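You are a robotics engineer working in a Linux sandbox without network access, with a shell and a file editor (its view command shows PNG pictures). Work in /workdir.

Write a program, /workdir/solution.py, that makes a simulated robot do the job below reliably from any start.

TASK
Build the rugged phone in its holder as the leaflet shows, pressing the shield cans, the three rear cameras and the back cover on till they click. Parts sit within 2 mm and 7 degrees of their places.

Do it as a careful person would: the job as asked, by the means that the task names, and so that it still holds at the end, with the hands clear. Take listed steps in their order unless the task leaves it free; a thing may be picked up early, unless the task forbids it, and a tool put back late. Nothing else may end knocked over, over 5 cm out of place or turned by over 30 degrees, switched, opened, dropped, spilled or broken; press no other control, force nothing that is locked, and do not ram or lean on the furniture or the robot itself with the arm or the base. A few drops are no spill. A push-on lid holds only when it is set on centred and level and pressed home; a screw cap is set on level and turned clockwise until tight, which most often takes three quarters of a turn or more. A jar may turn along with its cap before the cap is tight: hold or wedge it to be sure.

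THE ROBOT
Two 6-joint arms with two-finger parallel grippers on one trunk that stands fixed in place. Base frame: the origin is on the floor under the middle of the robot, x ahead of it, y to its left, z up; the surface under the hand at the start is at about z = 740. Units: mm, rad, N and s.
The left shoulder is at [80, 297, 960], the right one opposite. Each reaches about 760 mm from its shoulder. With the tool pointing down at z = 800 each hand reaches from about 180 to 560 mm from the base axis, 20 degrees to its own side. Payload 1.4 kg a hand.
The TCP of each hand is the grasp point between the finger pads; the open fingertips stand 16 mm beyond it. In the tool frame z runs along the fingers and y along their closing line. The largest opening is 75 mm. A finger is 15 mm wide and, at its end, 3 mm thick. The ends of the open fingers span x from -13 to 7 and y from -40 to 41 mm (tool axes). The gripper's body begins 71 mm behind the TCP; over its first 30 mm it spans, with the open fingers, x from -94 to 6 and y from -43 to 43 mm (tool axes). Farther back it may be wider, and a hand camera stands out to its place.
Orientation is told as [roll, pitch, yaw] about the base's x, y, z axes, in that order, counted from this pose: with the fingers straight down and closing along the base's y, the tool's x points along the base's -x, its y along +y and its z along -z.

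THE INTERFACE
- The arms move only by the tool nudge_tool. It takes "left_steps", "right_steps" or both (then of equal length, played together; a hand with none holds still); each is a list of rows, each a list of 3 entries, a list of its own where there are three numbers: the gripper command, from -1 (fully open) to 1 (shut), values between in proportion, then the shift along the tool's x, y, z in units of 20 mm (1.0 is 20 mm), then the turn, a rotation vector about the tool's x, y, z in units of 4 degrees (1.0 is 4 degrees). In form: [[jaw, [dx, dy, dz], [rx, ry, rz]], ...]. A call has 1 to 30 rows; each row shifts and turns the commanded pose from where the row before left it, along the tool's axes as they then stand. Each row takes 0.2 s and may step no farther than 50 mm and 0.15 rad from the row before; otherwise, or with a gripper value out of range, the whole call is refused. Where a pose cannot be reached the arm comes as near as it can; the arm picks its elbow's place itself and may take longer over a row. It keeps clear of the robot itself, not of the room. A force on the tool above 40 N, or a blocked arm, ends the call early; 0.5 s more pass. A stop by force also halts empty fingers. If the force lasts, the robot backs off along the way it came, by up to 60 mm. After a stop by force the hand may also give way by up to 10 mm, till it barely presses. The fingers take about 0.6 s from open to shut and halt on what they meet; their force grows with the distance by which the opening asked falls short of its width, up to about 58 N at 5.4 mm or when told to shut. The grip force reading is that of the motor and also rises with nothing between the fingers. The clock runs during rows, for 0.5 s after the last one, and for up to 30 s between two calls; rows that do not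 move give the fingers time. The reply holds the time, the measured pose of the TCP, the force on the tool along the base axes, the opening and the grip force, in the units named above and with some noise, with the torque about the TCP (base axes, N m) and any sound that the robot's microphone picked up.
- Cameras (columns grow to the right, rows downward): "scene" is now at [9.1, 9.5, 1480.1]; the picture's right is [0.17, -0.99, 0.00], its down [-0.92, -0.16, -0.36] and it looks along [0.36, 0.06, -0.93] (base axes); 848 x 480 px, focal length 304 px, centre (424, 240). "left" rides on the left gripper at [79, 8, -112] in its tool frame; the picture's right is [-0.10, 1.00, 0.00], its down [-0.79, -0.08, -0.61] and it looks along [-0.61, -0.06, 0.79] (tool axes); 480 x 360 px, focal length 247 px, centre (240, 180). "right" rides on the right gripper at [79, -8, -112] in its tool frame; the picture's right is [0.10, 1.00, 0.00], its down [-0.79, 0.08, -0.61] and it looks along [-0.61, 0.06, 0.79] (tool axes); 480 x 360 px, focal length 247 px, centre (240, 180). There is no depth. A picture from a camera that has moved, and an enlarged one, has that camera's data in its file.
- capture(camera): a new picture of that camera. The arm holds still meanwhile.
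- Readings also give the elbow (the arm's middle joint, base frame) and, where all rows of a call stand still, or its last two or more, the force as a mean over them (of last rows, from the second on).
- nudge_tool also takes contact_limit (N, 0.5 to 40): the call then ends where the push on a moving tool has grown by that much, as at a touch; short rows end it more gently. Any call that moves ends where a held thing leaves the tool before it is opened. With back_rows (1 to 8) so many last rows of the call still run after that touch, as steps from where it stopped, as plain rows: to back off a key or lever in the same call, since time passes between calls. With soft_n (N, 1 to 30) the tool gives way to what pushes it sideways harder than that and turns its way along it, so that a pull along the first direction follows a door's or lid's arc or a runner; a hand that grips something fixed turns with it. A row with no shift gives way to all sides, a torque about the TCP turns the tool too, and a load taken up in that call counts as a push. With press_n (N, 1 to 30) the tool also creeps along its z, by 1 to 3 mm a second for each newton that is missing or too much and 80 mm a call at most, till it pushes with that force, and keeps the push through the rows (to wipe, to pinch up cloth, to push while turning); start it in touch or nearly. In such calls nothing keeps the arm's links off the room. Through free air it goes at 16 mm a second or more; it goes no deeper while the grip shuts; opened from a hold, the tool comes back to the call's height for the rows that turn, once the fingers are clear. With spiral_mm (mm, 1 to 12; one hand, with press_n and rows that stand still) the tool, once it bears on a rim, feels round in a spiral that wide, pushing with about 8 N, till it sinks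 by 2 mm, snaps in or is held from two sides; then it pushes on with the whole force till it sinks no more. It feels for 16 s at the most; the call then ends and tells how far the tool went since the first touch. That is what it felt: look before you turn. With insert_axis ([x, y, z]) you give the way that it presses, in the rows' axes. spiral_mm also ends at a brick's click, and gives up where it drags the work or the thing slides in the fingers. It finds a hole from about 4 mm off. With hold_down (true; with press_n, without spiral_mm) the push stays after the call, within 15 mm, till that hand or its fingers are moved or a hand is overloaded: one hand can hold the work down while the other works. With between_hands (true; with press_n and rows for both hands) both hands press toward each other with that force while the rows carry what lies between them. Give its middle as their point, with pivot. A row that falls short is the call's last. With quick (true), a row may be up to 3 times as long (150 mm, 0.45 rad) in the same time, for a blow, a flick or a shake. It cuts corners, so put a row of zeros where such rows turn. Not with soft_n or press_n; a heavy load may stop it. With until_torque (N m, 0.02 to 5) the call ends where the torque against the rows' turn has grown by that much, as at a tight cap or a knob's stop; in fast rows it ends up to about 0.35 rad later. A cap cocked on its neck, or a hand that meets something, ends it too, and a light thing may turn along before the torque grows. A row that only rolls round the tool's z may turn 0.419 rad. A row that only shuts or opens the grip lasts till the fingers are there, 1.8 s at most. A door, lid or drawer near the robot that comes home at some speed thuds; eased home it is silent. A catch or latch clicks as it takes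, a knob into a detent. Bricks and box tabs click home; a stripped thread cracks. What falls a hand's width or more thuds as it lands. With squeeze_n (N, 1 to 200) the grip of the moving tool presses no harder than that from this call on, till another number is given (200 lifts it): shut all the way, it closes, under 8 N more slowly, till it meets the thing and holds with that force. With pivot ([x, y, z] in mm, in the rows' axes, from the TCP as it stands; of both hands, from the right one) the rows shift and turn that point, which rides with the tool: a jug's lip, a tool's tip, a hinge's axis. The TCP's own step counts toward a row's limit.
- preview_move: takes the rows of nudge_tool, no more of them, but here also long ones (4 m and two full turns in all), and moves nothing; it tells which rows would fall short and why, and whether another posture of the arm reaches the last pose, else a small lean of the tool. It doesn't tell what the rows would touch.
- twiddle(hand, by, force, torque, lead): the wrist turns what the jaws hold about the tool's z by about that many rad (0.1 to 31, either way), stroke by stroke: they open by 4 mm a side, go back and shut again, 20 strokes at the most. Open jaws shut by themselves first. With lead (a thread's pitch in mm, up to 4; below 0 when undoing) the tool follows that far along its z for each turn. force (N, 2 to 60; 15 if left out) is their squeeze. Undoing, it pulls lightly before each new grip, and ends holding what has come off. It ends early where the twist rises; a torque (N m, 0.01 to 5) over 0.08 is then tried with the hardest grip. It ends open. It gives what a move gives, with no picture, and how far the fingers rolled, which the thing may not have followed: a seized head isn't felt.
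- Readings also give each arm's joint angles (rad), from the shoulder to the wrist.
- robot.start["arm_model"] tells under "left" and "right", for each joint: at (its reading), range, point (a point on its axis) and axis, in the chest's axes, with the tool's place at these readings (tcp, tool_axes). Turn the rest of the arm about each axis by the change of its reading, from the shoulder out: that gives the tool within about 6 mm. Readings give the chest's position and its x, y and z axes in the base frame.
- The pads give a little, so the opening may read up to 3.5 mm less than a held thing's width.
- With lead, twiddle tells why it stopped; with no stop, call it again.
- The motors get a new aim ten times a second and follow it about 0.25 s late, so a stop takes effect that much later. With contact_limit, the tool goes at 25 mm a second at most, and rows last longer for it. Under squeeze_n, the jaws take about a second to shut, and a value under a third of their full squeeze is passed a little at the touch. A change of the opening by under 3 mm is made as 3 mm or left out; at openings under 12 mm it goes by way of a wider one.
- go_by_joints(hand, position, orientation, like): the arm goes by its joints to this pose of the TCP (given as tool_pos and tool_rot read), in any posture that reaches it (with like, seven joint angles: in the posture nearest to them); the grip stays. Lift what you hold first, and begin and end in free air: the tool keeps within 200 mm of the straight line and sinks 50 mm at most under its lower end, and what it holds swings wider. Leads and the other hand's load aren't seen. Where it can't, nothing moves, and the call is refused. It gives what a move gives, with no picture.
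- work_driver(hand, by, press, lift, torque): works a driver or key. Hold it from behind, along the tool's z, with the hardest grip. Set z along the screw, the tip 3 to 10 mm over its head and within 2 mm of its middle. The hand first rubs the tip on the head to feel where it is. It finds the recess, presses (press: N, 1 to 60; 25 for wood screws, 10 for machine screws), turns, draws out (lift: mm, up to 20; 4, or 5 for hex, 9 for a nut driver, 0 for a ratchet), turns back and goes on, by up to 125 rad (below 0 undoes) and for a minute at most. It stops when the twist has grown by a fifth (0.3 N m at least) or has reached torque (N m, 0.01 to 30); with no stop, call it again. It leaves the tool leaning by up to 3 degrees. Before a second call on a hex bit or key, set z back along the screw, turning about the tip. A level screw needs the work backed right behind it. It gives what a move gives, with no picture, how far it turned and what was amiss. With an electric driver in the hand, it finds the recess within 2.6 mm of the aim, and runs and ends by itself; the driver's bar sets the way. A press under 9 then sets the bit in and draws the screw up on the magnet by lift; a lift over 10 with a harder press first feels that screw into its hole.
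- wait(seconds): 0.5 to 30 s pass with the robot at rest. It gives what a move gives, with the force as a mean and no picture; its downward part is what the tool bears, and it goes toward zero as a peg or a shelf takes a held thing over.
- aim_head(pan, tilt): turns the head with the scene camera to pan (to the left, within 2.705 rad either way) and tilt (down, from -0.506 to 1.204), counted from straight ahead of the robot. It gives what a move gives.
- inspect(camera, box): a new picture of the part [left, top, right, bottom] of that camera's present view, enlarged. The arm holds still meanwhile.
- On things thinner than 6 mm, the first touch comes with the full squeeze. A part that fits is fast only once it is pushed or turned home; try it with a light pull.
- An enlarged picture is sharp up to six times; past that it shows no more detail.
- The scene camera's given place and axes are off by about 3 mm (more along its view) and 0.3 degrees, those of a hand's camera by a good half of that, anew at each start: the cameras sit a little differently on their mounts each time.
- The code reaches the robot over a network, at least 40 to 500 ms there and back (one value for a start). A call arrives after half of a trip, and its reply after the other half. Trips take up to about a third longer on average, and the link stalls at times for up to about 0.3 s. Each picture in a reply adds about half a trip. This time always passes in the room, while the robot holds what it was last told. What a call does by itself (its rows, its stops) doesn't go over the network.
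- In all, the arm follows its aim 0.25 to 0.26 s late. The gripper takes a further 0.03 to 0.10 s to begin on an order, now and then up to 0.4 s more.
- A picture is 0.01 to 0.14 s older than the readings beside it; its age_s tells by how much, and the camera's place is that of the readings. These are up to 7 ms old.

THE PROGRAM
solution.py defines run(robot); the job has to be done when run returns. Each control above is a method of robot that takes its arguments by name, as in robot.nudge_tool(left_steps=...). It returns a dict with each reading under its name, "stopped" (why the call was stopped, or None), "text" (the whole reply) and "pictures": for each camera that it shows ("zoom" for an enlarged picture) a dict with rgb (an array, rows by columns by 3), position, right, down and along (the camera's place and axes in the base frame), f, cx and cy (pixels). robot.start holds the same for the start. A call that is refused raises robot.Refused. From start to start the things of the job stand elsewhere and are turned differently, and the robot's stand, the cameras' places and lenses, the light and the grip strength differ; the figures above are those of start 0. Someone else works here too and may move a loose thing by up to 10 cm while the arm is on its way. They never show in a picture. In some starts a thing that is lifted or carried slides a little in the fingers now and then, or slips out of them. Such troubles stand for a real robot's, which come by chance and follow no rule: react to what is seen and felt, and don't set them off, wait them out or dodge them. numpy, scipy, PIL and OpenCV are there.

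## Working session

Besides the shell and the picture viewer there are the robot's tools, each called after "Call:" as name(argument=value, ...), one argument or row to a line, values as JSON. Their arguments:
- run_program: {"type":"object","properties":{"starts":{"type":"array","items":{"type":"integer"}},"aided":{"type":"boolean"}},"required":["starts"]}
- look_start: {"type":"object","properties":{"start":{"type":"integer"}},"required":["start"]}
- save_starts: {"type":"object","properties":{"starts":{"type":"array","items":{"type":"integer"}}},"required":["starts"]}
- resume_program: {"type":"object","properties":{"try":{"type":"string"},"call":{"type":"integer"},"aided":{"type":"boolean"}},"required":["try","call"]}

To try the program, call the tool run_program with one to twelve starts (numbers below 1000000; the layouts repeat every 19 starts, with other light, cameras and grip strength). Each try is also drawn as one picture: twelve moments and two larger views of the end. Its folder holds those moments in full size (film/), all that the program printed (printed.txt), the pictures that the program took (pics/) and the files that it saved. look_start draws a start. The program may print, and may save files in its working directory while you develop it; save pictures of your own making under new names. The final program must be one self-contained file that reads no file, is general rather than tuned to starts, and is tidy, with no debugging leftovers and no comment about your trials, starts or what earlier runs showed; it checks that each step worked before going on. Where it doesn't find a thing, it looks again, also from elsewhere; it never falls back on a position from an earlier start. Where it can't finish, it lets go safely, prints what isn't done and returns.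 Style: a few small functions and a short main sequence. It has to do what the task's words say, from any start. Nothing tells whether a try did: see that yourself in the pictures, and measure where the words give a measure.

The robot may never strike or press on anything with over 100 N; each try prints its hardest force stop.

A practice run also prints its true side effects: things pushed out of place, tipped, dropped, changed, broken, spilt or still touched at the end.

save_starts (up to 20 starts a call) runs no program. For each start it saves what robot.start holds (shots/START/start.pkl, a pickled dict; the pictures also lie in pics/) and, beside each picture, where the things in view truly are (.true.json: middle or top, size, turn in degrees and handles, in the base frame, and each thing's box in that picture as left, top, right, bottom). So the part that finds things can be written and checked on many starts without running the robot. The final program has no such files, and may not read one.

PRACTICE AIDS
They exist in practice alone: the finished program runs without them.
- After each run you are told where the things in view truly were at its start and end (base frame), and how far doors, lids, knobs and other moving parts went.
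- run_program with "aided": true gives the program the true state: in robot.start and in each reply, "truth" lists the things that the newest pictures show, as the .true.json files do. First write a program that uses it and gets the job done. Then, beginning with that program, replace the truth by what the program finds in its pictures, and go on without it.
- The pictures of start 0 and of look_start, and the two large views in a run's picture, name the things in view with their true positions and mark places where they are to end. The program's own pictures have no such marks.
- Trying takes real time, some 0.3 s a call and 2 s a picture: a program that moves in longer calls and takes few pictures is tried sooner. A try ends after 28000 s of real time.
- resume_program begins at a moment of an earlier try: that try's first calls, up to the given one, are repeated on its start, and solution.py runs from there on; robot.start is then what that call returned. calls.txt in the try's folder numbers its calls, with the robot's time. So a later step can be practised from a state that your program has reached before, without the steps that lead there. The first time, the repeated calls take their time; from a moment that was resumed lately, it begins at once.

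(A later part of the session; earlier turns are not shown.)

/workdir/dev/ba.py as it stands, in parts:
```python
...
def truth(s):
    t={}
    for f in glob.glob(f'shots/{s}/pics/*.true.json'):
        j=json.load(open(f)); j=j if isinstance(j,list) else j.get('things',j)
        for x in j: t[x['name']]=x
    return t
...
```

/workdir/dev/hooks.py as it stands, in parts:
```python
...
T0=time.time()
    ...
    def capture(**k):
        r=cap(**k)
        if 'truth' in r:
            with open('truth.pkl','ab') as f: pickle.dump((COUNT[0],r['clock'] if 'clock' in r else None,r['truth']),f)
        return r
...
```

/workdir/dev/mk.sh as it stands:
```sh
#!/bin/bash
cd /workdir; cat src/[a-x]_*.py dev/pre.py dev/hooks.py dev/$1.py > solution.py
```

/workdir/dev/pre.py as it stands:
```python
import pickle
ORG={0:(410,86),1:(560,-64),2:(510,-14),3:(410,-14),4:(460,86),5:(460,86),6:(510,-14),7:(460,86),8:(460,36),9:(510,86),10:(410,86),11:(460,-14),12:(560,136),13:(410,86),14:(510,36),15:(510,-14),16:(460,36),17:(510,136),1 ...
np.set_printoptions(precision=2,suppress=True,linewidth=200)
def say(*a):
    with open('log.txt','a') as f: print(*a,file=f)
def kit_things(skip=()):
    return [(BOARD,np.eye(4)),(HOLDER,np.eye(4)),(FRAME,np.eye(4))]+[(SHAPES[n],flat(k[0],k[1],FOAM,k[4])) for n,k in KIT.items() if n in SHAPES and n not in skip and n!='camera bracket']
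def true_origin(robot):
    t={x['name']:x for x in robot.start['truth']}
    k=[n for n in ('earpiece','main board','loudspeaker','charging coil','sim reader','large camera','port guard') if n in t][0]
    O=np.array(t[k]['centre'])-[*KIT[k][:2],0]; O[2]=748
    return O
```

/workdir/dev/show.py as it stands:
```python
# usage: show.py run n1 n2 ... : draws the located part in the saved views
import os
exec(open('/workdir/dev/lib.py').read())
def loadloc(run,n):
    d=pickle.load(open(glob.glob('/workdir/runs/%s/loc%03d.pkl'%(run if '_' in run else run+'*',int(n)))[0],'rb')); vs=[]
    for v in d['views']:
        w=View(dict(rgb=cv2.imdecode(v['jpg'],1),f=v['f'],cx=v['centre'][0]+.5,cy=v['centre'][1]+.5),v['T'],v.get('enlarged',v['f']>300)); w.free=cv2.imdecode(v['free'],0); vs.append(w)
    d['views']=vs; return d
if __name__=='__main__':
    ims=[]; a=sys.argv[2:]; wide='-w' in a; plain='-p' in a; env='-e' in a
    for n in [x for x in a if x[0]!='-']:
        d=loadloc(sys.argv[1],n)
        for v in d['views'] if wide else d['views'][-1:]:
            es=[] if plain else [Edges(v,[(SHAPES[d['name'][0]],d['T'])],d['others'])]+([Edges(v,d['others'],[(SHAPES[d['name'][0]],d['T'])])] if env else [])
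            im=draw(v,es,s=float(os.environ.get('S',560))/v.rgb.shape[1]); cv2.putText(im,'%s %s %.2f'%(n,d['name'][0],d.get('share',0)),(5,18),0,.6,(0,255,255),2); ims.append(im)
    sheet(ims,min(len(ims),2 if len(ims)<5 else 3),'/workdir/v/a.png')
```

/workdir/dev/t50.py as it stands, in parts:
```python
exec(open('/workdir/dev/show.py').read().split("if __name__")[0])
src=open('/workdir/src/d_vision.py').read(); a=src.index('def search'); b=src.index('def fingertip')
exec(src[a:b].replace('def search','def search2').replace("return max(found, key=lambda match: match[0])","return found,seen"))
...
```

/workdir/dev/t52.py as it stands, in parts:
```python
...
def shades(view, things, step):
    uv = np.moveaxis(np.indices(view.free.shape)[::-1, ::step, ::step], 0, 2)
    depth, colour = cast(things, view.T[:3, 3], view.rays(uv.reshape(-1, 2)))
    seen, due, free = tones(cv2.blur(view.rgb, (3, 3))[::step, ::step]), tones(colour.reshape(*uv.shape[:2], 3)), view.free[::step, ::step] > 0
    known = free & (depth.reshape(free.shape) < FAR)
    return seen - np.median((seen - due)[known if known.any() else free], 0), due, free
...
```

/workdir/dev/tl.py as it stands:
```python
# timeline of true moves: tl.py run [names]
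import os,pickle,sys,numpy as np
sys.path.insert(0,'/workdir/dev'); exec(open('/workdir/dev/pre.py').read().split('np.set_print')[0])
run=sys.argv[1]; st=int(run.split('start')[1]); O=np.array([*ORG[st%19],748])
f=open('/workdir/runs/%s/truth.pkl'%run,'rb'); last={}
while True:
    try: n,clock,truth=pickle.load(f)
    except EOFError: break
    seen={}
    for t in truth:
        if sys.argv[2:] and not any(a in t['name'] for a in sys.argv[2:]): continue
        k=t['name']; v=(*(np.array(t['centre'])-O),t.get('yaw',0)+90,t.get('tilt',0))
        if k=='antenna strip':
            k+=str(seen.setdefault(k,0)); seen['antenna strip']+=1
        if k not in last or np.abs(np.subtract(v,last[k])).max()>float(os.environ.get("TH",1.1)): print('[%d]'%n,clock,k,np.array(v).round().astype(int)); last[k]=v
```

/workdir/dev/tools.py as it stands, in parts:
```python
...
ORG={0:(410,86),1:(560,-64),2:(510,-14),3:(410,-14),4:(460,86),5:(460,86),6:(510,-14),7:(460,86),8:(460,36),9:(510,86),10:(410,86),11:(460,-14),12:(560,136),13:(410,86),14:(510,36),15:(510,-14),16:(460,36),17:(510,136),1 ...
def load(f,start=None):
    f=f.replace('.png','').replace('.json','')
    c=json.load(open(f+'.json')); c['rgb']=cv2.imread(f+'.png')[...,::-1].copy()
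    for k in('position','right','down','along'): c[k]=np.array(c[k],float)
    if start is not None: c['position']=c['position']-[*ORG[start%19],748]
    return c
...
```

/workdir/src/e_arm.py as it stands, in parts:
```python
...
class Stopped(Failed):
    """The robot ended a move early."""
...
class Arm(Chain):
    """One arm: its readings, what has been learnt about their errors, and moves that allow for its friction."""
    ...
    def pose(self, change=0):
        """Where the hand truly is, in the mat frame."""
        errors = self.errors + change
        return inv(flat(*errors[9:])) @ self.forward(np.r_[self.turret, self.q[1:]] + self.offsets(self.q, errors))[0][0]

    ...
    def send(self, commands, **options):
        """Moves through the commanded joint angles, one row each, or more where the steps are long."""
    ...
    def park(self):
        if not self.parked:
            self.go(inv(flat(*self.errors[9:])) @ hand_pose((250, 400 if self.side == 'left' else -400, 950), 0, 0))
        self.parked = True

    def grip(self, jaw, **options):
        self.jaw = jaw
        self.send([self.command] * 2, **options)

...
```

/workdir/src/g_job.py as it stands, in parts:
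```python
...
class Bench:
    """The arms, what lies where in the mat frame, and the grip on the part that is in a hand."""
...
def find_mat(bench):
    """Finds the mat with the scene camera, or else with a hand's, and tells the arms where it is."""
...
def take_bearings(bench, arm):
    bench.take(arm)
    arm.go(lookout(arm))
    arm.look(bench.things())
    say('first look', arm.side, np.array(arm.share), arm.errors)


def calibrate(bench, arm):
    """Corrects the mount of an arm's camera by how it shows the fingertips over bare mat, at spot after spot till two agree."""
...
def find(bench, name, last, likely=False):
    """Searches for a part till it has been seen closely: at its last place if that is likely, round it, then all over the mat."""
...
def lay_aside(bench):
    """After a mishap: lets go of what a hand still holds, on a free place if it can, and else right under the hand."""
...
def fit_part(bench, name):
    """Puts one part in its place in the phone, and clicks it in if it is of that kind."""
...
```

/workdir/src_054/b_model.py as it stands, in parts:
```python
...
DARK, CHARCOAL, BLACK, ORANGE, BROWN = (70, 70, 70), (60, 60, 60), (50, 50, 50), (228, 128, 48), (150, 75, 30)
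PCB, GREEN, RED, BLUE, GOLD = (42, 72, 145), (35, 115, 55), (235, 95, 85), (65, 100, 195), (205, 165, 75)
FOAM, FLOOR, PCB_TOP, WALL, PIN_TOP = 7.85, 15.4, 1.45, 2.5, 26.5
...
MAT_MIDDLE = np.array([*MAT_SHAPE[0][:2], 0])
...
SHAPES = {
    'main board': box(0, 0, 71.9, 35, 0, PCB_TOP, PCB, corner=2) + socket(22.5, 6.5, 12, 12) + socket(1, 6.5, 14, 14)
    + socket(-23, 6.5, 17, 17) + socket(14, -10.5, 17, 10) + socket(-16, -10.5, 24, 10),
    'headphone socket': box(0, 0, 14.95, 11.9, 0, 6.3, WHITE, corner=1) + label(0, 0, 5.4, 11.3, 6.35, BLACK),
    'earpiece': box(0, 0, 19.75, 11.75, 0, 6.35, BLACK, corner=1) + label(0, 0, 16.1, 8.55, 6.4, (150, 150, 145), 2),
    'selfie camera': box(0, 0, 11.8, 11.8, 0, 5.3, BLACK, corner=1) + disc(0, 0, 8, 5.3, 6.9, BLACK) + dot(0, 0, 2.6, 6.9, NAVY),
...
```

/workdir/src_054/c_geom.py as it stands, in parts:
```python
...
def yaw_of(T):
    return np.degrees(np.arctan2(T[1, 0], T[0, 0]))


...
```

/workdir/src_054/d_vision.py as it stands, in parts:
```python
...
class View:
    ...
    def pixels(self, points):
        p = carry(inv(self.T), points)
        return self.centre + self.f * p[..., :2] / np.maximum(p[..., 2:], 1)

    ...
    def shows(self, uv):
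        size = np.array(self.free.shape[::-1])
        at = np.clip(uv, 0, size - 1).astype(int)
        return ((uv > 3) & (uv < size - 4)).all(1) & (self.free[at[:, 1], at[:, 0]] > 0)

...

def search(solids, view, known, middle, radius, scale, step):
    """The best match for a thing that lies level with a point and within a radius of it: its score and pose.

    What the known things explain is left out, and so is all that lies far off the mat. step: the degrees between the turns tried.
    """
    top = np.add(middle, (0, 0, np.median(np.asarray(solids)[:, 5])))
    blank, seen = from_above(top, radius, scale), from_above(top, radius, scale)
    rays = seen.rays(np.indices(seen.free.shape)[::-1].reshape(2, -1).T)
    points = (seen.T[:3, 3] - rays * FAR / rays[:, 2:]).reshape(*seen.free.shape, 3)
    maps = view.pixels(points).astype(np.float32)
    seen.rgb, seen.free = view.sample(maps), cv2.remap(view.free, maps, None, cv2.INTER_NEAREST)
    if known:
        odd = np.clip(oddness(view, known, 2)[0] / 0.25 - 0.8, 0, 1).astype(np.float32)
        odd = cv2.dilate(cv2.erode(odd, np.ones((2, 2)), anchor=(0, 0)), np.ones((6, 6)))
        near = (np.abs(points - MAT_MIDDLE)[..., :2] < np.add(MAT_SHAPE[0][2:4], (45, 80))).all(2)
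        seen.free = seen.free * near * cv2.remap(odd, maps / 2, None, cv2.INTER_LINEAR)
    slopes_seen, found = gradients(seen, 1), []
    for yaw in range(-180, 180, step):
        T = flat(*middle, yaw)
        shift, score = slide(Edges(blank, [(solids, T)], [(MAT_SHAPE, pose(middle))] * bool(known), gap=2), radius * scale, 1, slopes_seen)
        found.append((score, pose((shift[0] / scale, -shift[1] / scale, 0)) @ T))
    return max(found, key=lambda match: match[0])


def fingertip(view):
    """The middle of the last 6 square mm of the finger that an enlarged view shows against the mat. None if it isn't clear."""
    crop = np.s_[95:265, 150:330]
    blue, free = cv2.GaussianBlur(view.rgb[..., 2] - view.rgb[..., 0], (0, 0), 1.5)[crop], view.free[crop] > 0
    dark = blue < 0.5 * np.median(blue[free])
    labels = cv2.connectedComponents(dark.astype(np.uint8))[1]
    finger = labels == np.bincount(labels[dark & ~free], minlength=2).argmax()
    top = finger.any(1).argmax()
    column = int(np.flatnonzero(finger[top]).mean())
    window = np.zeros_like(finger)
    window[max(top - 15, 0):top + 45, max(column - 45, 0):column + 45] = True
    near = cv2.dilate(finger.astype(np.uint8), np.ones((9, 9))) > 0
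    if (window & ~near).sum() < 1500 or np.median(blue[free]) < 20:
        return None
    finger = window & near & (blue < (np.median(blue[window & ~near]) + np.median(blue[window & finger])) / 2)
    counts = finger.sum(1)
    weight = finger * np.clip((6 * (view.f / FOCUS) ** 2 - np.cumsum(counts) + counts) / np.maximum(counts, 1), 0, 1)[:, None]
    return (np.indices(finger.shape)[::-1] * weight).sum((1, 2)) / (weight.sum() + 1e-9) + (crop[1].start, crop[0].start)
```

```bash
cd /workdir; sed -i 's/PCB, GREEN, RED, BLUE, GOLD = (42, 72, 145)/PCB, GREEN, RED, BLUE, GOLD = (50, 78, 136)/' src/b_model.py; cat > dev/drop.py <<'E'
# practice only: lets go of parts in mid-carry, to exercise the recovery
WHICH=['main board','camera bracket','charge port board','port guard','battery','charging coil','back cover']
TIMES=1
rng=np.random.default_rng(); DROPS=Counter(); NOW=[None]
_come_down=Arm.come_down
def come_down(self,target,height=20,before=None):
    name=NOW[0]
    if name and before is not None:
        NOW[0]=None; DROPS[name]+=1
        k=int(rng.uniform(0.15,1.0)*len(before))+1
        self.send(before[:k]); say('DROPPING',name,self.pose()[:3,3],round(k/len(before),2))
        self.grip(75); self.grip(0)
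        self.robot.capture(camera='scene')
        raise Stopped('the held thing left the tool')
    _come_down(self,target,height,before)
Arm.come_down=come_down
_put=put
def put(bench,grip,goal):
    NOW[0]=grip.name if DROPS[grip.name]<TIMES else None
    _put(bench,grip,goal)
def _run(robot):
    bench=Bench(robot)
    find_mat(bench)
    bracket = bench.where.pop('camera bracket')
    for arm in bench.arms: take_bearings(bench, arm)
    find(bench, 'back cover', pose(2 * MAT_MIDDLE)); find(bench, 'camera bracket', bracket)
    for arm in bench.arms[::-1]: calibrate(bench, arm)
    for name in WHICH:
        try: fit_part(bench,name); say('DONE',name,round(time.time()-T0))
        except Failed as why:
            say('GAVE UP',why)
            if bench.grip: lay_aside(bench)
    for arm in bench.arms: arm.park()
E
dev/mk.sh drop
```

```text
(no output)
```

Call:
run_program(
  starts=[6,8,17,4],
  aided=true,
)

```text
start 6: the program ran to its end; ended at 2150 s after 1174 calls; force stops 0; side effects: none; picture: runs/057_start6/film.png
truly, at the start (base frame, mm): earpiece middle [553.0, 211.0, 759.0], turned 0.0 degrees; selfie camera middle [553.0, 261.0, 759.0], turned -90.0 degrees; headphone socket middle [553.0, 308.0, 759.0], turned -90.0 degrees; loudspeaker middle [553.0, -269.0, 759.0], turned -90.0 degrees; vibration motor middle [553.0, -329.0, 759.0], turned -90.0 degrees; sim reader middle [488.0, -269.0, 759.0], turned 0.0 degrees; antenna strip middle [498.0, -329.0, 759.0], turned -90.0 degrees; antenna strip middle [453.0, -329.0, 759.0], turned -90.0 degrees; main board middle [513.0, 146.0, 758.0], turned -90.0 degrees; camera bracket middle [295.0, 186.0, 751.0], turned -35.0 degrees; charge port board middle [383.0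, -269.0, 758.0], turned -90.0 degrees; port guard middle [383.0, -329.0, 759.0], turned -90.0 degrees; flat battery middle [523.0, -182.0, 760.0], turned -90.0 degrees; charging coil middle [388.0, -184.0, 758.0], turned -90.0 degrees; long shield can middle [483.0, 211.0, 758.0], turned -90.0 degrees; short shield can middle [483.0, 261.0, 758.0], turned 0.0 degrees
truly, at the end (base frame, mm): earpiece middle [553.0, 211.0, 759.0], turned 0.0 degrees; selfie camera middle [553.0, 261.0, 759.0], turned -90.0 degrees; headphone socket middle [553.0, 308.0, 759.0], turned -90.0 degrees; loudspeaker middle [553.0, -269.0, 759.0], turned -90.0 degrees; vibration motor middle [553.0, -329.0, 759.0], turned -90.0 degrees; sim reader middle [488.0, -269.0, 759.0], turned 0.0 degrees; antenna strip middle [498.0, -329.0, 759.0], turned -90.0 degrees; antenna strip middle [453.0, -329.0, 759.0], turned -90.0 degrees; main board middle [513.0, 95.0, 757.0], turned -90.0 degrees; camera bracket middle [510.0, 33.0, 767.0], turned -90.0 degrees; charge port board middle [407.0, -252.0, 750.0], turned 104.0 degrees; port guard middle [510.0, -89.0, 768.0], turned -90.0 degrees; flat battery middle [510.0, -23.0, 767.0], turned -90.0 degrees; charging coil middle [510.0, -25.0, 773.0], turned -90.0 degrees; long shield can middle [483.0, 211.0, 758.0], turned -90.0 degrees; short shield can middle [483.0, 261.0, 758.0], turned 0.0 degrees

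start 8: the program ran to its end; ended at 2116 s after 1040 calls; force stops 0; side effects: none; picture: runs/057_start8/film.png
truly, at the start (base frame, mm): earpiece middle [503.0, 261.0, 759.0], turned 0.0 degrees; selfie camera middle [503.0, 311.0, 759.0], turned -90.0 degrees; headphone socket middle [503.0, 358.0, 759.0], turned -90.0 degrees; loudspeaker middle [503.0, -219.0, 759.0], turned -90.0 degrees; sim reader middle [438.0, -219.0, 759.0], turned 0.0 degrees; antenna strip middle [448.0, -279.0, 759.0], turned -90.0 degrees; antenna strip middle [403.0, -279.0, 759.0], turned -90.0 degrees; main board middle [463.0, 196.0, 758.0], turned -90.0 degrees; camera bracket middle [299.0, 296.0, 751.0], turned -106.0 degrees; charge port board middle [333.0, -219.0, 758.0], turned -90.0 degrees; port guard middle [333.0, -279.0, 759.0], turned -90.0 degrees; flat battery middle [473.0, -132.0, 760.0], turned -90.0 degrees; charging coil middle [338.0, -134.0, 758.0], turned -90.0 degrees; long shield can middle [433.0, 261.0, 758.0], turned -90.0 degrees; short shield can middle [433.0, 311.0, 758.0], turned 0.0 degrees; large camera middle [363.0, 261.0, 760.0], turned -90.0 degrees
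truly, at the end (base frame, mm): earpiece middle [504.0, 261.0, 759.0], turned 0.0 degrees; headphone socket middle [504.0, 358.0, 759.0], turned -90.0 degrees; loudspeaker middle [503.0, -219.0, 759.0], turned -90.0 degrees; vibration motor middle [503.0, -279.0, 759.0], turned -90.0 degrees; sim reader middle [438.0, -219.0, 759.0], turned 0.0 degrees; antenna strip middle [448.0, -279.0, 759.0], turned -90.0 degrees; main board middle [464.0, 162.0, 750.0], turned 88.0 degrees; charge port board middle [418.0, -104.0, 750.0], turned -89.0 degrees; port guard middle [459.0, -86.0, 751.0], turned 91.0 degrees; long shield can middle [434.0, 261.0, 758.0], turned -90.0 degrees; large camera middle [364.0, 261.0, 760.0], turned -90.0 degrees; medium camera middle [364.0, 311.0, 760.0], turned -90.0 degrees; small camera middle [364.0, 358.0, 760.0], turned -90.0 degrees; rugged back cover middle [460.0, 36.0, 775.0], turned -90.0 degrees; phone job board middle [398.0, 36.0, 752.0], turned -90.0 degrees

start 17: the program ran to its end; ended at 1629 s after 873 calls; force stops 0; side effects: none; picture: runs/057_start17/film.png
truly, at the start (base frame, mm): earpiece middle [553.0, 361.0, 759.0], turned 0.0 degrees; selfie camera middle [553.0, 411.0, 759.0], turned -90.0 degrees; headphone socket middle [553.0, 458.0, 759.0], turned -90.0 degrees; loudspeaker middle [553.0, -119.0, 759.0], turned -90.0 degrees; vibration motor middle [553.0, -179.0, 759.0], turned -90.0 degrees; sim reader middle [488.0, -119.0, 759.0], turned 0.0 degrees; antenna strip middle [498.0, -179.0, 759.0], turned -90.0 degrees; antenna strip middle [453.0, -179.0, 759.0], turned -90.0 degrees; main board middle [513.0, 296.0, 758.0], turned -90.0 degrees; camera bracket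 middle [331.0, 339.0, 751.0], turned 135.0 degrees; charge port board middle [383.0, -119.0, 758.0], turned -90.0 degrees; port guard middle [383.0, -179.0, 759.0], turned -90.0 degrees; flat battery middle [523.0, -32.0, 760.0], turned -90.0 degrees; charging coil middle [388.0, -34.0, 758.0], turned -90.0 degrees; long shield can middle [483.0, 361.0, 758.0], turned -90.0 degrees; short shield can middle [483.0, 411.0, 758.0], turned 0.0 degrees
truly, at the end (base frame, mm): earpiece middle [553.0, 361.0, 759.0], turned 0.0 degrees; selfie camera middle [553.0, 411.0, 759.0], turned -90.0 degrees; headphone socket middle [553.0, 458.0, 759.0], turned -90.0 degrees; loudspeaker middle [553.0, -119.0, 759.0], turned -90.0 degrees; vibration motor middle [553.0, -179.0, 759.0], turned -90.0 degrees; sim reader middle [488.0, -119.0, 759.0], turned 0.0 degrees; antenna strip middle [498.0, -179.0, 759.0], turned -90.0 degrees; antenna strip middle [453.0, -179.0, 759.0], turned -90.0 degrees; charge port board middle [490.0, 13.0, 750.0], turned 88.0 degrees; port guard middle [502.0, 30.0, 751.0], turned 90.0 degrees; long shield can middle [483.0, 361.0, 758.0], turned -90.0 degrees; short shield can middle [483.0, 411.0, 758.0], turned 0.0 degrees; large camera middle [413.0, 361.0, 760.0], turned -90.0 degrees; medium camera middle [413.0, 411.0, 760.0], turned -90.0 degrees; small camera middle [413.0, 458.0, 760.0], turned -90.0 degrees; rugged back cover middle [510.0, 136.0, 775.0], turned -90.0 degrees

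start 4: the program ran to its end; ended at 2250 s after 1212 calls; force stops 0; side effects: none; picture: runs/057_start4/film.png
truly, at the start (base frame, mm): earpiece middle [503.0, 311.0, 759.0], turned 0.0 degrees; selfie camera middle [503.0, 361.0, 759.0], turned -90.0 degrees; headphone socket middle [503.0, 408.0, 759.0], turned -90.0 degrees; loudspeaker middle [503.0, -169.0, 759.0], turned -90.0 degrees; vibration motor middle [503.0, -229.0, 759.0], turned -90.0 degrees; sim reader middle [438.0, -169.0, 759.0], turned 0.0 degrees; antenna strip middle [448.0, -229.0, 759.0], turned -90.0 degrees; antenna strip middle [403.0, -229.0, 759.0], turned -90.0 degrees; main board middle [463.0, 246.0, 758.0], turned -90.0 degrees; camera bracket middle [379.0, 231.0, 753.0], turned 175.0 degrees; charge port board middle [333.0, -169.0, 758.0], turned -90.0 degrees; port guard middle [333.0, -229.0, 759.0], turned -90.0 degrees; flat battery middle [473.0, -82.0, 760.0], turned -90.0 degrees; charging coil middle [338.0, -84.0, 758.0], turned -90.0 degrees; long shield can middle [433.0, 311.0, 758.0], turned -90.0 degrees; short shield can middle [433.0, 361.0, 758.0], turned 0.0 degrees
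truly, at the end (base frame, mm): earpiece middle [504.0, 311.0, 759.0], turned 0.0 degrees; selfie camera middle [504.0, 361.0, 759.0], turned -90.0 degrees; headphone socket middle [504.0, 408.0, 759.0], turned -90.0 degrees; loudspeaker middle [503.0, -169.0, 759.0], turned -90.0 degrees; vibration motor middle [503.0, -229.0, 759.0], turned -90.0 degrees; sim reader middle [438.0, -169.0, 759.0], turned 0.0 degrees; antenna strip middle [448.0, -229.0, 759.0], turned -90.0 degrees; antenna strip middle [403.0, -229.0, 759.0], turned -90.0 degrees; main board middle [462.0, 220.0, 754.0], turned -90.0 degrees; charge port board middle [413.0, -57.0, 750.0], turned -90.0 degrees; long shield can middle [434.0, 311.0, 758.0], turned -90.0 degrees; large camera middle [364.0, 311.0, 760.0], turned -90.0 degrees; medium camera middle [364.0, 361.0, 760.0], turned -90.0 degrees; small camera middle [364.0, 408.0, 760.0], turned -90.0 degrees; rugged back cover middle [461.0, 86.0, 775.0], turned -90.0 degrees; phone job board middle [399.0, 86.0, 752.0], turned -90.0 degrees
```

```bash
cd /workdir; cat > dev/dr.sh <<'E'
#!/bin/bash
for r in "$@"; do echo "== $r"; sed 's/np.float64//g; s/\(\[[0-9]*\]\)*\(\[[0-9]*\]\)/\2/' /workdir/runs/$r/log.txt | grep -E "DROPPING|FAILED|GAVE|NO BEAR|not found|clearing|laying|DONE|AGAIN|Trace" | grep -v 'the held thing' | sed 's/\[(.left.*//; s/^\(AGAIN [a-z ]*\).*\] \(\[.*\]\)/\1\2/' | cut -c1-90 | awk -v n=${N:-3} '{k=$1" "$2" "$3; if(k~/^(AGAIN|FAILED| *not)/){c[k]++; if(c[k]>n) next} else delete c; print}' | uniq -c | sed 's/^ *1 //'; done
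E
chmod +x dev/dr.sh; N=2 dev/dr.sh $(ls runs | grep ^057)
```

```text
== 057_start17
DROPPING main board [-0.28 78.15 54.2 ] 0.8
  not found: this is not the main board
AGAIN main board [0.1 0.  0.1]
DONE main board 228
DROPPING camera bracket [-167.03  236.73   44.26] 0.78
  not found: this is not the camera bracket
AGAIN camera bracket [  0.    0.2 122.5]
DONE camera bracket 331
DROPPING charge port board [ -21.93 -101.35   44.8 ] 0.82
      2   not found: this is not the charge port board
  not found: nothing here looks like the charge port board
GAVE UP the charge port board is not to be found
DROPPING port guard [-12.57 -86.07  42.88] 0.92
      2   not found: this is not the port guard
  not found: nothing here looks like the port guard
GAVE UP the port guard is not to be found
DROPPING battery [ -4.06 -51.62  41.06] 0.75
AGAIN battery [-8.  -0.3  0.2]
DONE battery 861
DROPPING charging coil [-55.64 -80.1   46.63] 0.6
AGAIN charging coil [ 3.9 -7.7  2.3]
FAILED charging coil the fingers do not get round the charging coil 
  not found: this is not the charging coil
AGAIN charging coil [ -2.  -11.1  29.8]
DONE charging coil 1100
DROPPING back cover [-147.61   26.76   56.73] 0.67
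AGAIN back cover [  0.2   0.5 -68.5]
DONE back cover 1269
== 057_start4
DROPPING main board [  1.59 135.07  53.44] 0.4
  not found: this is not the main board
AGAIN main board [14.4  0.1  0.2]
FAILED main board no grip suits the main board 
AGAIN main board [14.4  0.1  0.2]
FAILED main board no grip suits the main board 
GAVE UP the main board does not go in
DROPPING camera bracket [-54.23 107.58  55.75] 0.37
  not found: this is not the camera bracket
AGAIN camera bracket [-10.4 -14.  -71. ]
DONE camera bracket 414
DROPPING charge port board [ -48.94 -147.39   52.99] 0.6
      2   not found: this is not the charge port board
  not found: the robot's body is in the way
GAVE UP the charge port board is not to be found
DROPPING port guard [ -50.29 -175.14   57.2 ] 0.59
  not found: this is not the port guard
AGAIN port guard [-0.1  0.   4.8]
DONE port guard 749
DROPPING battery [   8.79 -106.29   50.88] 0.5
AGAIN battery [25.3  0.6  1. ]
FAILED battery the fingers do not get round the battery 
AGAIN battery [-11.3 -38.1 171. ]
AGAIN battery [-0.2  0.1 -0.1]
FAILED battery the battery lies amiss 
AGAIN battery [   0.4   -1.5 -179. ]
DONE battery 1105
DROPPING charging coil [-38.89 -55.13  46.23] 0.7
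  not found: this is not the charging coil
AGAIN charging coil [  2.3 -10.4   5.3]
FAILED charging coil the fingers do not get round the charging coil 
AGAIN charging coil [ -0.4 -21.2  11.5]
FAILED charging coil the charging coil does not seat 
  laying aside charging coil 2.0694748749449356 [-160.  240.    0.]
AGAIN charging coil [ 0.3  0.1 86.4]
FAILED charging coil the charging coil does not seat 
  laying aside charging coil 2.145408163265306 [-160.  240.    0.]
AGAIN charging coil [ 0.3 -0.2 92.5]
DONE charging coil 1672
DROPPING back cover [-129.82   -8.05   70.3 ] 0.22
  not found: this is not the back cover
AGAIN back cover [-0.2  0.7  0.2]
DONE back cover 1882
== 057_start6
DROPPING main board [  3.93 107.88  53.18] 0.6
  not found: this is not the main board
AGAIN main board [-26.3  -0.1  -0. ]
FAILED main board no grip suits the main board 
AGAIN main board [-26.4  -0.1  -0. ]
FAILED main board no grip suits the main board 
GAVE UP the main board does not go in
DROPPING camera bracket [-87.12 114.94  57.1 ] 0.59
  not found: this is not the camera bracket
AGAIN camera bracket [ 0.4 10.7 23.5]
DONE camera bracket 424
DROPPING charge port board [-101.02 -226.15   53.07] 0.31
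      2   not found: this is not the charge port board
GAVE UP the charge port board is not to be found
DROPPING port guard [ -70.28 -212.38   56.51] 0.5
  not found: this is not the port guard
AGAIN port guard [-0.1 -0.1  6.5]
FAILED port guard the fingers missed the port guard 
AGAIN port guard [-0.1 -0.2  9. ]
FAILED port guard the port guard lies amiss 
  laying aside port guard 2.4666404402666973 [ -60. -220.    0.]
AGAIN port guard [  -0.4   -0.1 -149.2]
FAILED port guard the fingers missed the port guard 
AGAIN port guard [  -0.4   -0.3 -149.9]
FAILED port guard the port guard lies amiss 
GAVE UP the port guard does not go in
DROPPING battery [  10.43 -133.67   55.53] 0.38
  not found: this is not the battery
AGAIN battery [3.4 0.2 0.1]
DONE battery 1482
DROPPING charging coil [-17.19 -43.3   52.15] 0.79
AGAIN charging coil [0.2 0.3 4.2]
DONE charging coil 1550
FAILED back cover the back cover is not where it was 
AGAIN back cover [  -0.7   -0.  -169.9]
DROPPING back cover [-135.78   -5.8    70.47] 0.26
  not found: this is not the back cover
AGAIN back cover [-0.3  0.6 -4.3]
DONE back cover 1744
== 057_start8
      2   not found: this is not the camera bracket
DROPPING main board [ 2.59 97.45 52.36] 0.67
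  not found: this is not the main board
      2   not found: nothing here looks like the main board
GAVE UP the main board is not to be found
DROPPING camera bracket [-74.93 148.77  54.16] 0.57
  not found: this is not the camera bracket
AGAIN camera bracket [-0.   3.6 -7.1]
FAILED camera bracket the camera bracket lies amiss 
DONE camera bracket 416
DROPPING charge port board [ -43.01 -141.38   51.02] 0.64
      2   not found: this is not the charge port board
  not found: the robot's body is in the way
GAVE UP the charge port board is not to be found
DROPPING port guard [ -0.79 -82.13  55.63] 1.0
      2   not found: this is not the port guard
GAVE UP the port guard is not to be found
DROPPING battery [  11.64 -154.39   53.47] 0.25
  not found: this is not the battery
AGAIN battery [ 0.3 -0.   0.1]
DONE battery 1018
DROPPING charging coil [-38.51 -53.8   42.54] 0.7
AGAIN charging coil [ -7.2 -14.5  -1. ]
FAILED charging coil the fingers do not get round the charging coil 
AGAIN charging coil [ -2.1 -20.1  11.5]
DONE charging coil 1376
DROPPING back cover [-141.69   -9.88   60.61] 1.0
AGAIN back cover [  -0.9   -0.  -166.7]
DONE back cover 1546
```

```bash
cd /workdir; for r in 17 4 6 8; do echo == $r; TH=3 python3 dev/tl.py 057_start$r 'main board' 'port board' guard | grep -v '^\[0\]' | head -9; done
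```

```text
== 17
[19] None main board [ 0 77 20  0  0]
[36] None main board [-1 49 34  0  1]
[36] None main board [-1 48 21  0  0]
[58] None charge port board [ -20 -123    2  176  156]
[117] None port guard [  -9 -106    7  178  123]
[200] None port guard [  -9 -107    6  180  147]
[226] None port guard [  -8 -106    3  180  180]
== 4
[17] None main board [  2 134   6   0  14]
[91] None charge port board [ -47 -146    2    1    0]
[147] None port guard [ -51 -173    3    5    0]
[163] None port guard [ -1 -75  35  -1   1]
[163] None port guard [ -1 -73  21   0   0]
[163] None port guard [ -1 -74  20   0  17]
[175] None port guard [  1 -73  23  -1  23]
[188] None port guard [  1 -74  20   0  17]
[216] None port guard [  1 -73  21   0   0]
== 6
[20] None main board [  3 108  10   0  26]
[94] None charge port board [ -97 -237    2  194  180]
[155] None port guard [ -69 -218    3    7    5]
[170] None port guard [ -60 -215    3    9    5]
[177] None port guard [ -60 -216    3    9    0]
[180] None port guard [  0 -76  35   0   1]
[180] None port guard [  0 -75  21   0   0]
[180] None port guard [  0 -75  20   0  18]
[192] None port guard [ -2 -75  34   0   8]
== 8
[30] None main board [  4 126   2 178 180]
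[68] None charge port board [ -43 -140    2    1    0]
[124] None port guard [ -3 -86  20  -4  17]
[206] None port guard [  -1 -122    3  181  180]
```

```bash
cd /workdir; cat > dev/t54.py <<'E'
# adds the surveys of drop runs, with the truth, to the regression set
exec(open('/workdir/dev/show.py').read().split("if __name__")[0])
import re
rows=[r for r in pickle.load(open('/workdir/dev/surveys.pkl','rb')) if not any(r[0].startswith(a) for a in sys.argv[1:]) and r[0]!='055_start58']
for d in sorted(sum((glob.glob('/workdir/runs/%s*'%a) for a in sys.argv[1:]),[])):
    f=open(d+'/truth.pkl','rb'); R=[]; O=np.array([*ORG[int(d.split('start')[1])%19],748])
    while True:
        try: R.append(pickle.load(f))
        except EOFError: break
    for l in open(d+'/log.txt'):
        m=re.search(r'\[(\d+)\]  search ([a-z ]+) \[',l)
        if not m or m[2]=='back cover': continue
        n=int(m[1]); t=[t for k,_,T in R if k<n for t in T if t['name'].endswith(m[2])][-1]
        if t.get('tilt',0)<60: rows.append((d.split('/')[-1],n,m[2],np.array(t['centre'])-O-(0,0,2),t['yaw']+90))
pickle.dump(rows,open('/workdir/dev/surveys.pkl','wb')); print(len(rows),Counter(r[2] for r in rows))
E
python3 dev/t54.py 057; time python3 dev/t52.py | grep -v False.*\\[.*\\[
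```

```text
173 Counter({'camera bracket': 85, 'back cover': 40, 'charge port board': 27, 'port guard': 12, 'battery': 3, 'main board': 3, 'charging coil': 2, 'far antenna strip': 1})
046_start38 60 camera bracket True 0.35 [-253.12   74.37] [-194.1   197.09    0.47] 136 20 0.2
048_start36 91 far antenna strip True 0.14 [130.65 103.89] [28.84 15.85 17.41] 126 -8 0.6
048_start47 3 back cover True 0.66 [-142.53   -3.13] [-182.65  -16.5    -0.55] 42 -4 0.5
056_start61 10 camera bracket True 0.43 [-80.12 144.37] [-60.99 167.75   0.19] 30 8 0.2
056_start66 10 camera bracket True 0.52 [-170.12  183.12] [-160.36  270.91    0.13] 88 0 0.2
056_start74 92 charge port board True 0.28 [ -74.01 -165.36] [ -77. -166.    7.] 1 7 0.7
056_start74 98 charge port board True 0.33 [ -75.62 -168.13] [ -77. -166.    7.] 2 13 0.7
056_start74 104 charge port board True 0.24 [ -74.38 -169.38] [ -77. -166.    7.] 2 25 0.7
056_start74 110 charge port board True 0.26 [ -74.38 -164.38] [ -77. -166.    7.] 1 1 0.7
056_start74 116 charge port board True 0.19 [ -71.88 -161.88] [ -77. -166.    7.] 1 -11 0.7
057_start17 25 main board True 0.02 [-132.4   -51.76] [ 0. 77. 18.] 190 -42 0.5
057_start4 97 charge port board True 0.05 [-20.38   8.35] [ -47. -146.    0.] 157 29 0.6
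057_start4 103 charge port board True 0.05 [-133.12  -61.88] [ -47. -146.    0.] 120 -73 0.6
057_start4 109 charge port board True 0.06 [ -13.12 -170.63] [ -47. -146.    0.] 42 89 0.6
057_start4 110 charge port board True 0.18 [ -46.88 -148.13] [ -47. -146.    0.] 2 -1 0.6
057_start4 116 charge port board True 0.27 [ -48.12 -148.13] [ -47. -146.    0.] 2 -1 0.6
057_start6 10 camera bracket True 0.42 [-145.12   91.87] [-215.  200.    1.] 128 -43 0.2
057_start8 74 charge port board True 0.1 [ -15.03 -160.66] [ -43. -140.    0.] 35 89 0.6
057_start8 80 charge port board True 0.11 [ -14.37 -160.63] [ -43. -140.    0.] 35 89 0.6
057_start8 86 charge port board True 0.13 [ -13.12 -160.63] [ -43. -140.    0.] 36 89 0.6
057_start8 87 charge port board True 0.25 [ -43.12 -141.88] [ -43. -140.    0.] 2 -1 0.6
057_start8 93 charge port board True 0.27 [ -43.13 -141.88] [ -43. -140.    0.] 2 -1 0.6
057_start8 130 port guard True 0.15 [ -42.76 -140.95] [ -3. -86.  18.] 78 4 0.6
057_start8 136 port guard True 0.22 [ -43.12 -140.63] [ -3. -86.  18.] 78 4 0.7
057_start8 142 port guard True 0.42 [-114.38 -168.13] [ -3. -86.  18.] 155 -26 0.7
('back cover', True, False) 1 [0.66 0.66 0.66 0.66 0.66]
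('back cover', True, True) 39 [0.43 0.49 0.63 0.69 0.71]
('battery', True, True) 3 [0.48 0.48 0.48 0.5  0.5 ]
('camera bracket', False, False) 29 [0.03 0.03 0.1  0.21 0.23]
('camera bracket', False, True) 6 [0.22 0.23 0.3  0.32 0.33]
('camera bracket', True, False) 4 [0.35 0.37 0.42 0.49 0.52]
('camera bracket', True, True) 46 [0.24 0.34 0.51 0.59 0.62]
('charge port board', False, False) 12 [0.05 0.05 0.05 0.06 0.07]
('charge port board', True, False) 7 [0.05 0.05 0.1  0.17 0.24]
('charge port board', True, True) 8 [0.18 0.19 0.27 0.3  0.33]
('charging coil', True, True) 2 [0.46 0.47 0.51 0.54 0.55]
('far antenna strip', True, False) 1 [0.14 0.14 0.14 0.14 0.14]
('main board', True, False) 1 [0.02 0.02 0.02 0.02 0.02]
('main board', True, True) 2 [0.26 0.26 0.28 0.29 0.29]
('port guard', False, False) 6 [0.05 0.05 0.06 0.08 0.1 ]
('port guard', True, False) 3 [0.15 0.16 0.22 0.38 0.42]
('port guard', True, True) 3 [0.2  0.27 0.57 0.63 0.64]
real	1m10.157s
user	1m37.065s
sys	0m0.128s
```

```bash
cd /workdir; cat > dev/t55.py <<'E'
exec(open('/workdir/dev/t52.py').read().split("if __name__=='__main__':\n  rows")[0])
ims=[]
for a in sys.argv[1:]:
    r,n=a.split(':'); d=loadloc(r,n); v=d['views'][0]
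    seen,due,free=shades(v,d['others'],1)
    a=np.clip(np.linalg.norm(seen-due,axis=2)*400,0,255).astype(np.uint8)*free
    ims.append(np.vstack([v.rgb[...,::-1].astype(np.uint8),np.dstack([a]*3)]))
im=np.hstack(ims); cv2.imwrite('/workdir/v/a.png',cv2.resize(im,None,fx=.75,fy=.75,interpolation=cv2.INTER_AREA))
E
python3 dev/t55.py 057_start4:97 057_start8:74 057_start17:25 057_start8:130
```

```text
(no output)
```

View /workdir/v/a.png

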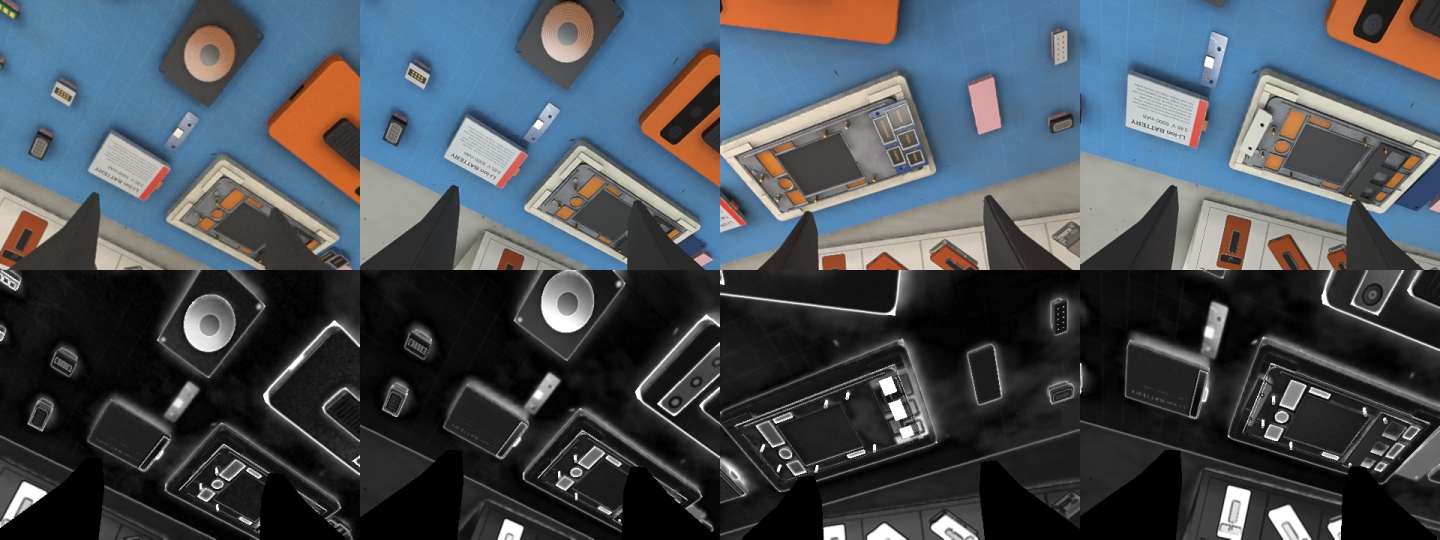

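```bash
cd /workdir; cat > dev/t56.py <<'E'
exec(open('/workdir/dev/show.py').read().split("if __name__")[0])
src=open('/workdir/src/d_vision.py').read(); a=src.index('def search'); b=src.index('def fingertip')
code=src[a:b]
for old,new in zip(sys.argv[1::2],sys.argv[2::2]):
    assert old in code,old
    code=code.replace(old,new)
exec(code); cv2.setNumThreads(1)
rows=pickle.load(open('/workdir/dev/surveys.pkl','rb')); out={}; bad=[]
for k,(run,n,name,p,yaw) in enumerate(rows):
    if name=='back cover' and k%4 or name=='camera bracket' and k%2 and not os.environ.get('ALL'): continue
    d=loadloc(run,n); v=d['views'][0]; s=SHAPES[name]
    vis=v.shows(v.pixels(p[None]))[0] and np.abs(p-d['args'][0])[:2].max()<150
    sc,T=search(s,v,d['others'],*d['args'])
    ray=p-v.T[:3,3]; pp=p-ray/ray[2]*p[2]
    err=np.linalg.norm((T[:3,3]-pp)[:2]); dy=(yaw_of(T)-yaw+90)%180-90; ok=bool(err<9 and abs(dy)<20)
    out.setdefault((name,'ok' if ok else 'MISS' if vis else 'out'),[]).append(round(sc,2))
    if vis and not ok: bad.append('%s:%d %s'%(run[1:].replace('_start','/'),n,T[:2,3].round().astype(int)))
print(sys.argv[1:])
for k in sorted(out): print(k,len(out[k]),np.percentile(out[k],(0,50,100)))
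print(*bad,sep='; ')
E
(python3 dev/t56.py > v/o1.txt &  python3 dev/t56.py '/ 0.25 - 0.8' '/ 0.1 - 1.1' > v/o2.txt; wait); cat v/o1.txt v/o2.txt
```

```text
[]
('back cover', 'ok') 11 [0.32 0.52 0.65]
('battery', 'ok') 3 [0.48 0.52 0.54]
('camera bracket', 'MISS') 2 [0.14 0.15 0.15]
('camera bracket', 'ok') 17 [0.16 0.28 0.48]
('camera bracket', 'out') 16 [0.11 0.16 0.2 ]
('charge port board', 'MISS') 14 [0.19 0.26 0.34]
('charge port board', 'ok') 1 [0.14 0.14 0.14]
('charge port board', 'out') 12 [0.05 0.28 0.31]
('charging coil', 'ok') 2 [0.29 0.32 0.35]
('far antenna strip', 'ok') 1 [0.44 0.44 0.44]
('main board', 'ok') 3 [0.13 0.19 0.22]
('port guard', 'MISS') 3 [0.24 0.43 0.49]
('port guard', 'ok') 3 [0.37 0.76 0.78]
('port guard', 'out') 6 [0.19 0.24 0.36]
55/33:10 [  3 167]; 56/66:10 [-172  184]; 56/74:92 [ -91 -174]; 56/74:98 [149 -67]; 56/74:104 [-269  -73]; 56/74:110 [ -92 -171]; 56/74:116 [-270 -224]; 57/4:97 [ 42 -36]; 57/4:103 [ 43 -48]; 57/4:109 [-268   33]; 57/4:116 [-268 -287]; 57/8:74 [ -14 -160]; 57/8:80 [143 -65]; 57/8:86 [-268 -119]; 57/8:87 [ -15 -161]; 57/8:93 [ -13 -162]; 57/8:130 [ -45 -140]; 57/8:136 [ -44 -140]; 57/8:142 [-173  -34]
['/ 0.25 - 0.8', '/ 0.1 - 1.1']
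('back cover', 'ok') 11 [0.32 0.52 0.65]
('battery', 'ok') 3 [0.49 0.54 0.59]
('camera bracket', 'MISS') 3 [0.18 0.21 0.26]
('camera bracket', 'ok') 16 [0.22 0.33 0.51]
('camera bracket', 'out') 16 [0.17 0.21 0.24]
('charge port board', 'MISS') 11 [0.3  0.38 0.45]
('charge port board', 'ok') 4 [0.42 0.49 0.53]
('charge port board', 'out') 12 [0.28 0.3  0.37]
('charging coil', 'ok') 2 [0.3  0.33 0.36]
('far antenna strip', 'ok') 1 [0.44 0.44 0.44]
('main board', 'MISS') 1 [0.15 0.15 0.15]
('main board', 'ok') 2 [0.22 0.22 0.22]
('port guard', 'MISS') 4 [0.38 0.45 0.56]
('port guard', 'ok') 2 [0.76 0.77 0.78]
('port guard', 'out') 6 [0.27 0.34 0.42]
46/32:84 [-46 -40]; 48/39:17 [-213  298]; 55/33:10 [-134  160]; 56/66:10 [-17  82]; 56/74:92 [-27 -37]; 56/74:98 [-28 -45]; 56/74:104 [-26 -47]; 56/74:110 [ -14 -159]; 56/74:116 [ -11 -176]; 57/4:97 [  45 -256]; 57/4:103 [-29 -39]; 57/4:109 [ -13 -161]; 57/6:26 [ 7 82]; 57/8:74 [ -14 -159]; 57/8:80 [ -14 -158]; 57/8:86 [ -13 -160]; 57/8:130 [ -45 -140]; 57/8:136 [ -44 -140]; 57/8:142 [-25 -89]
```

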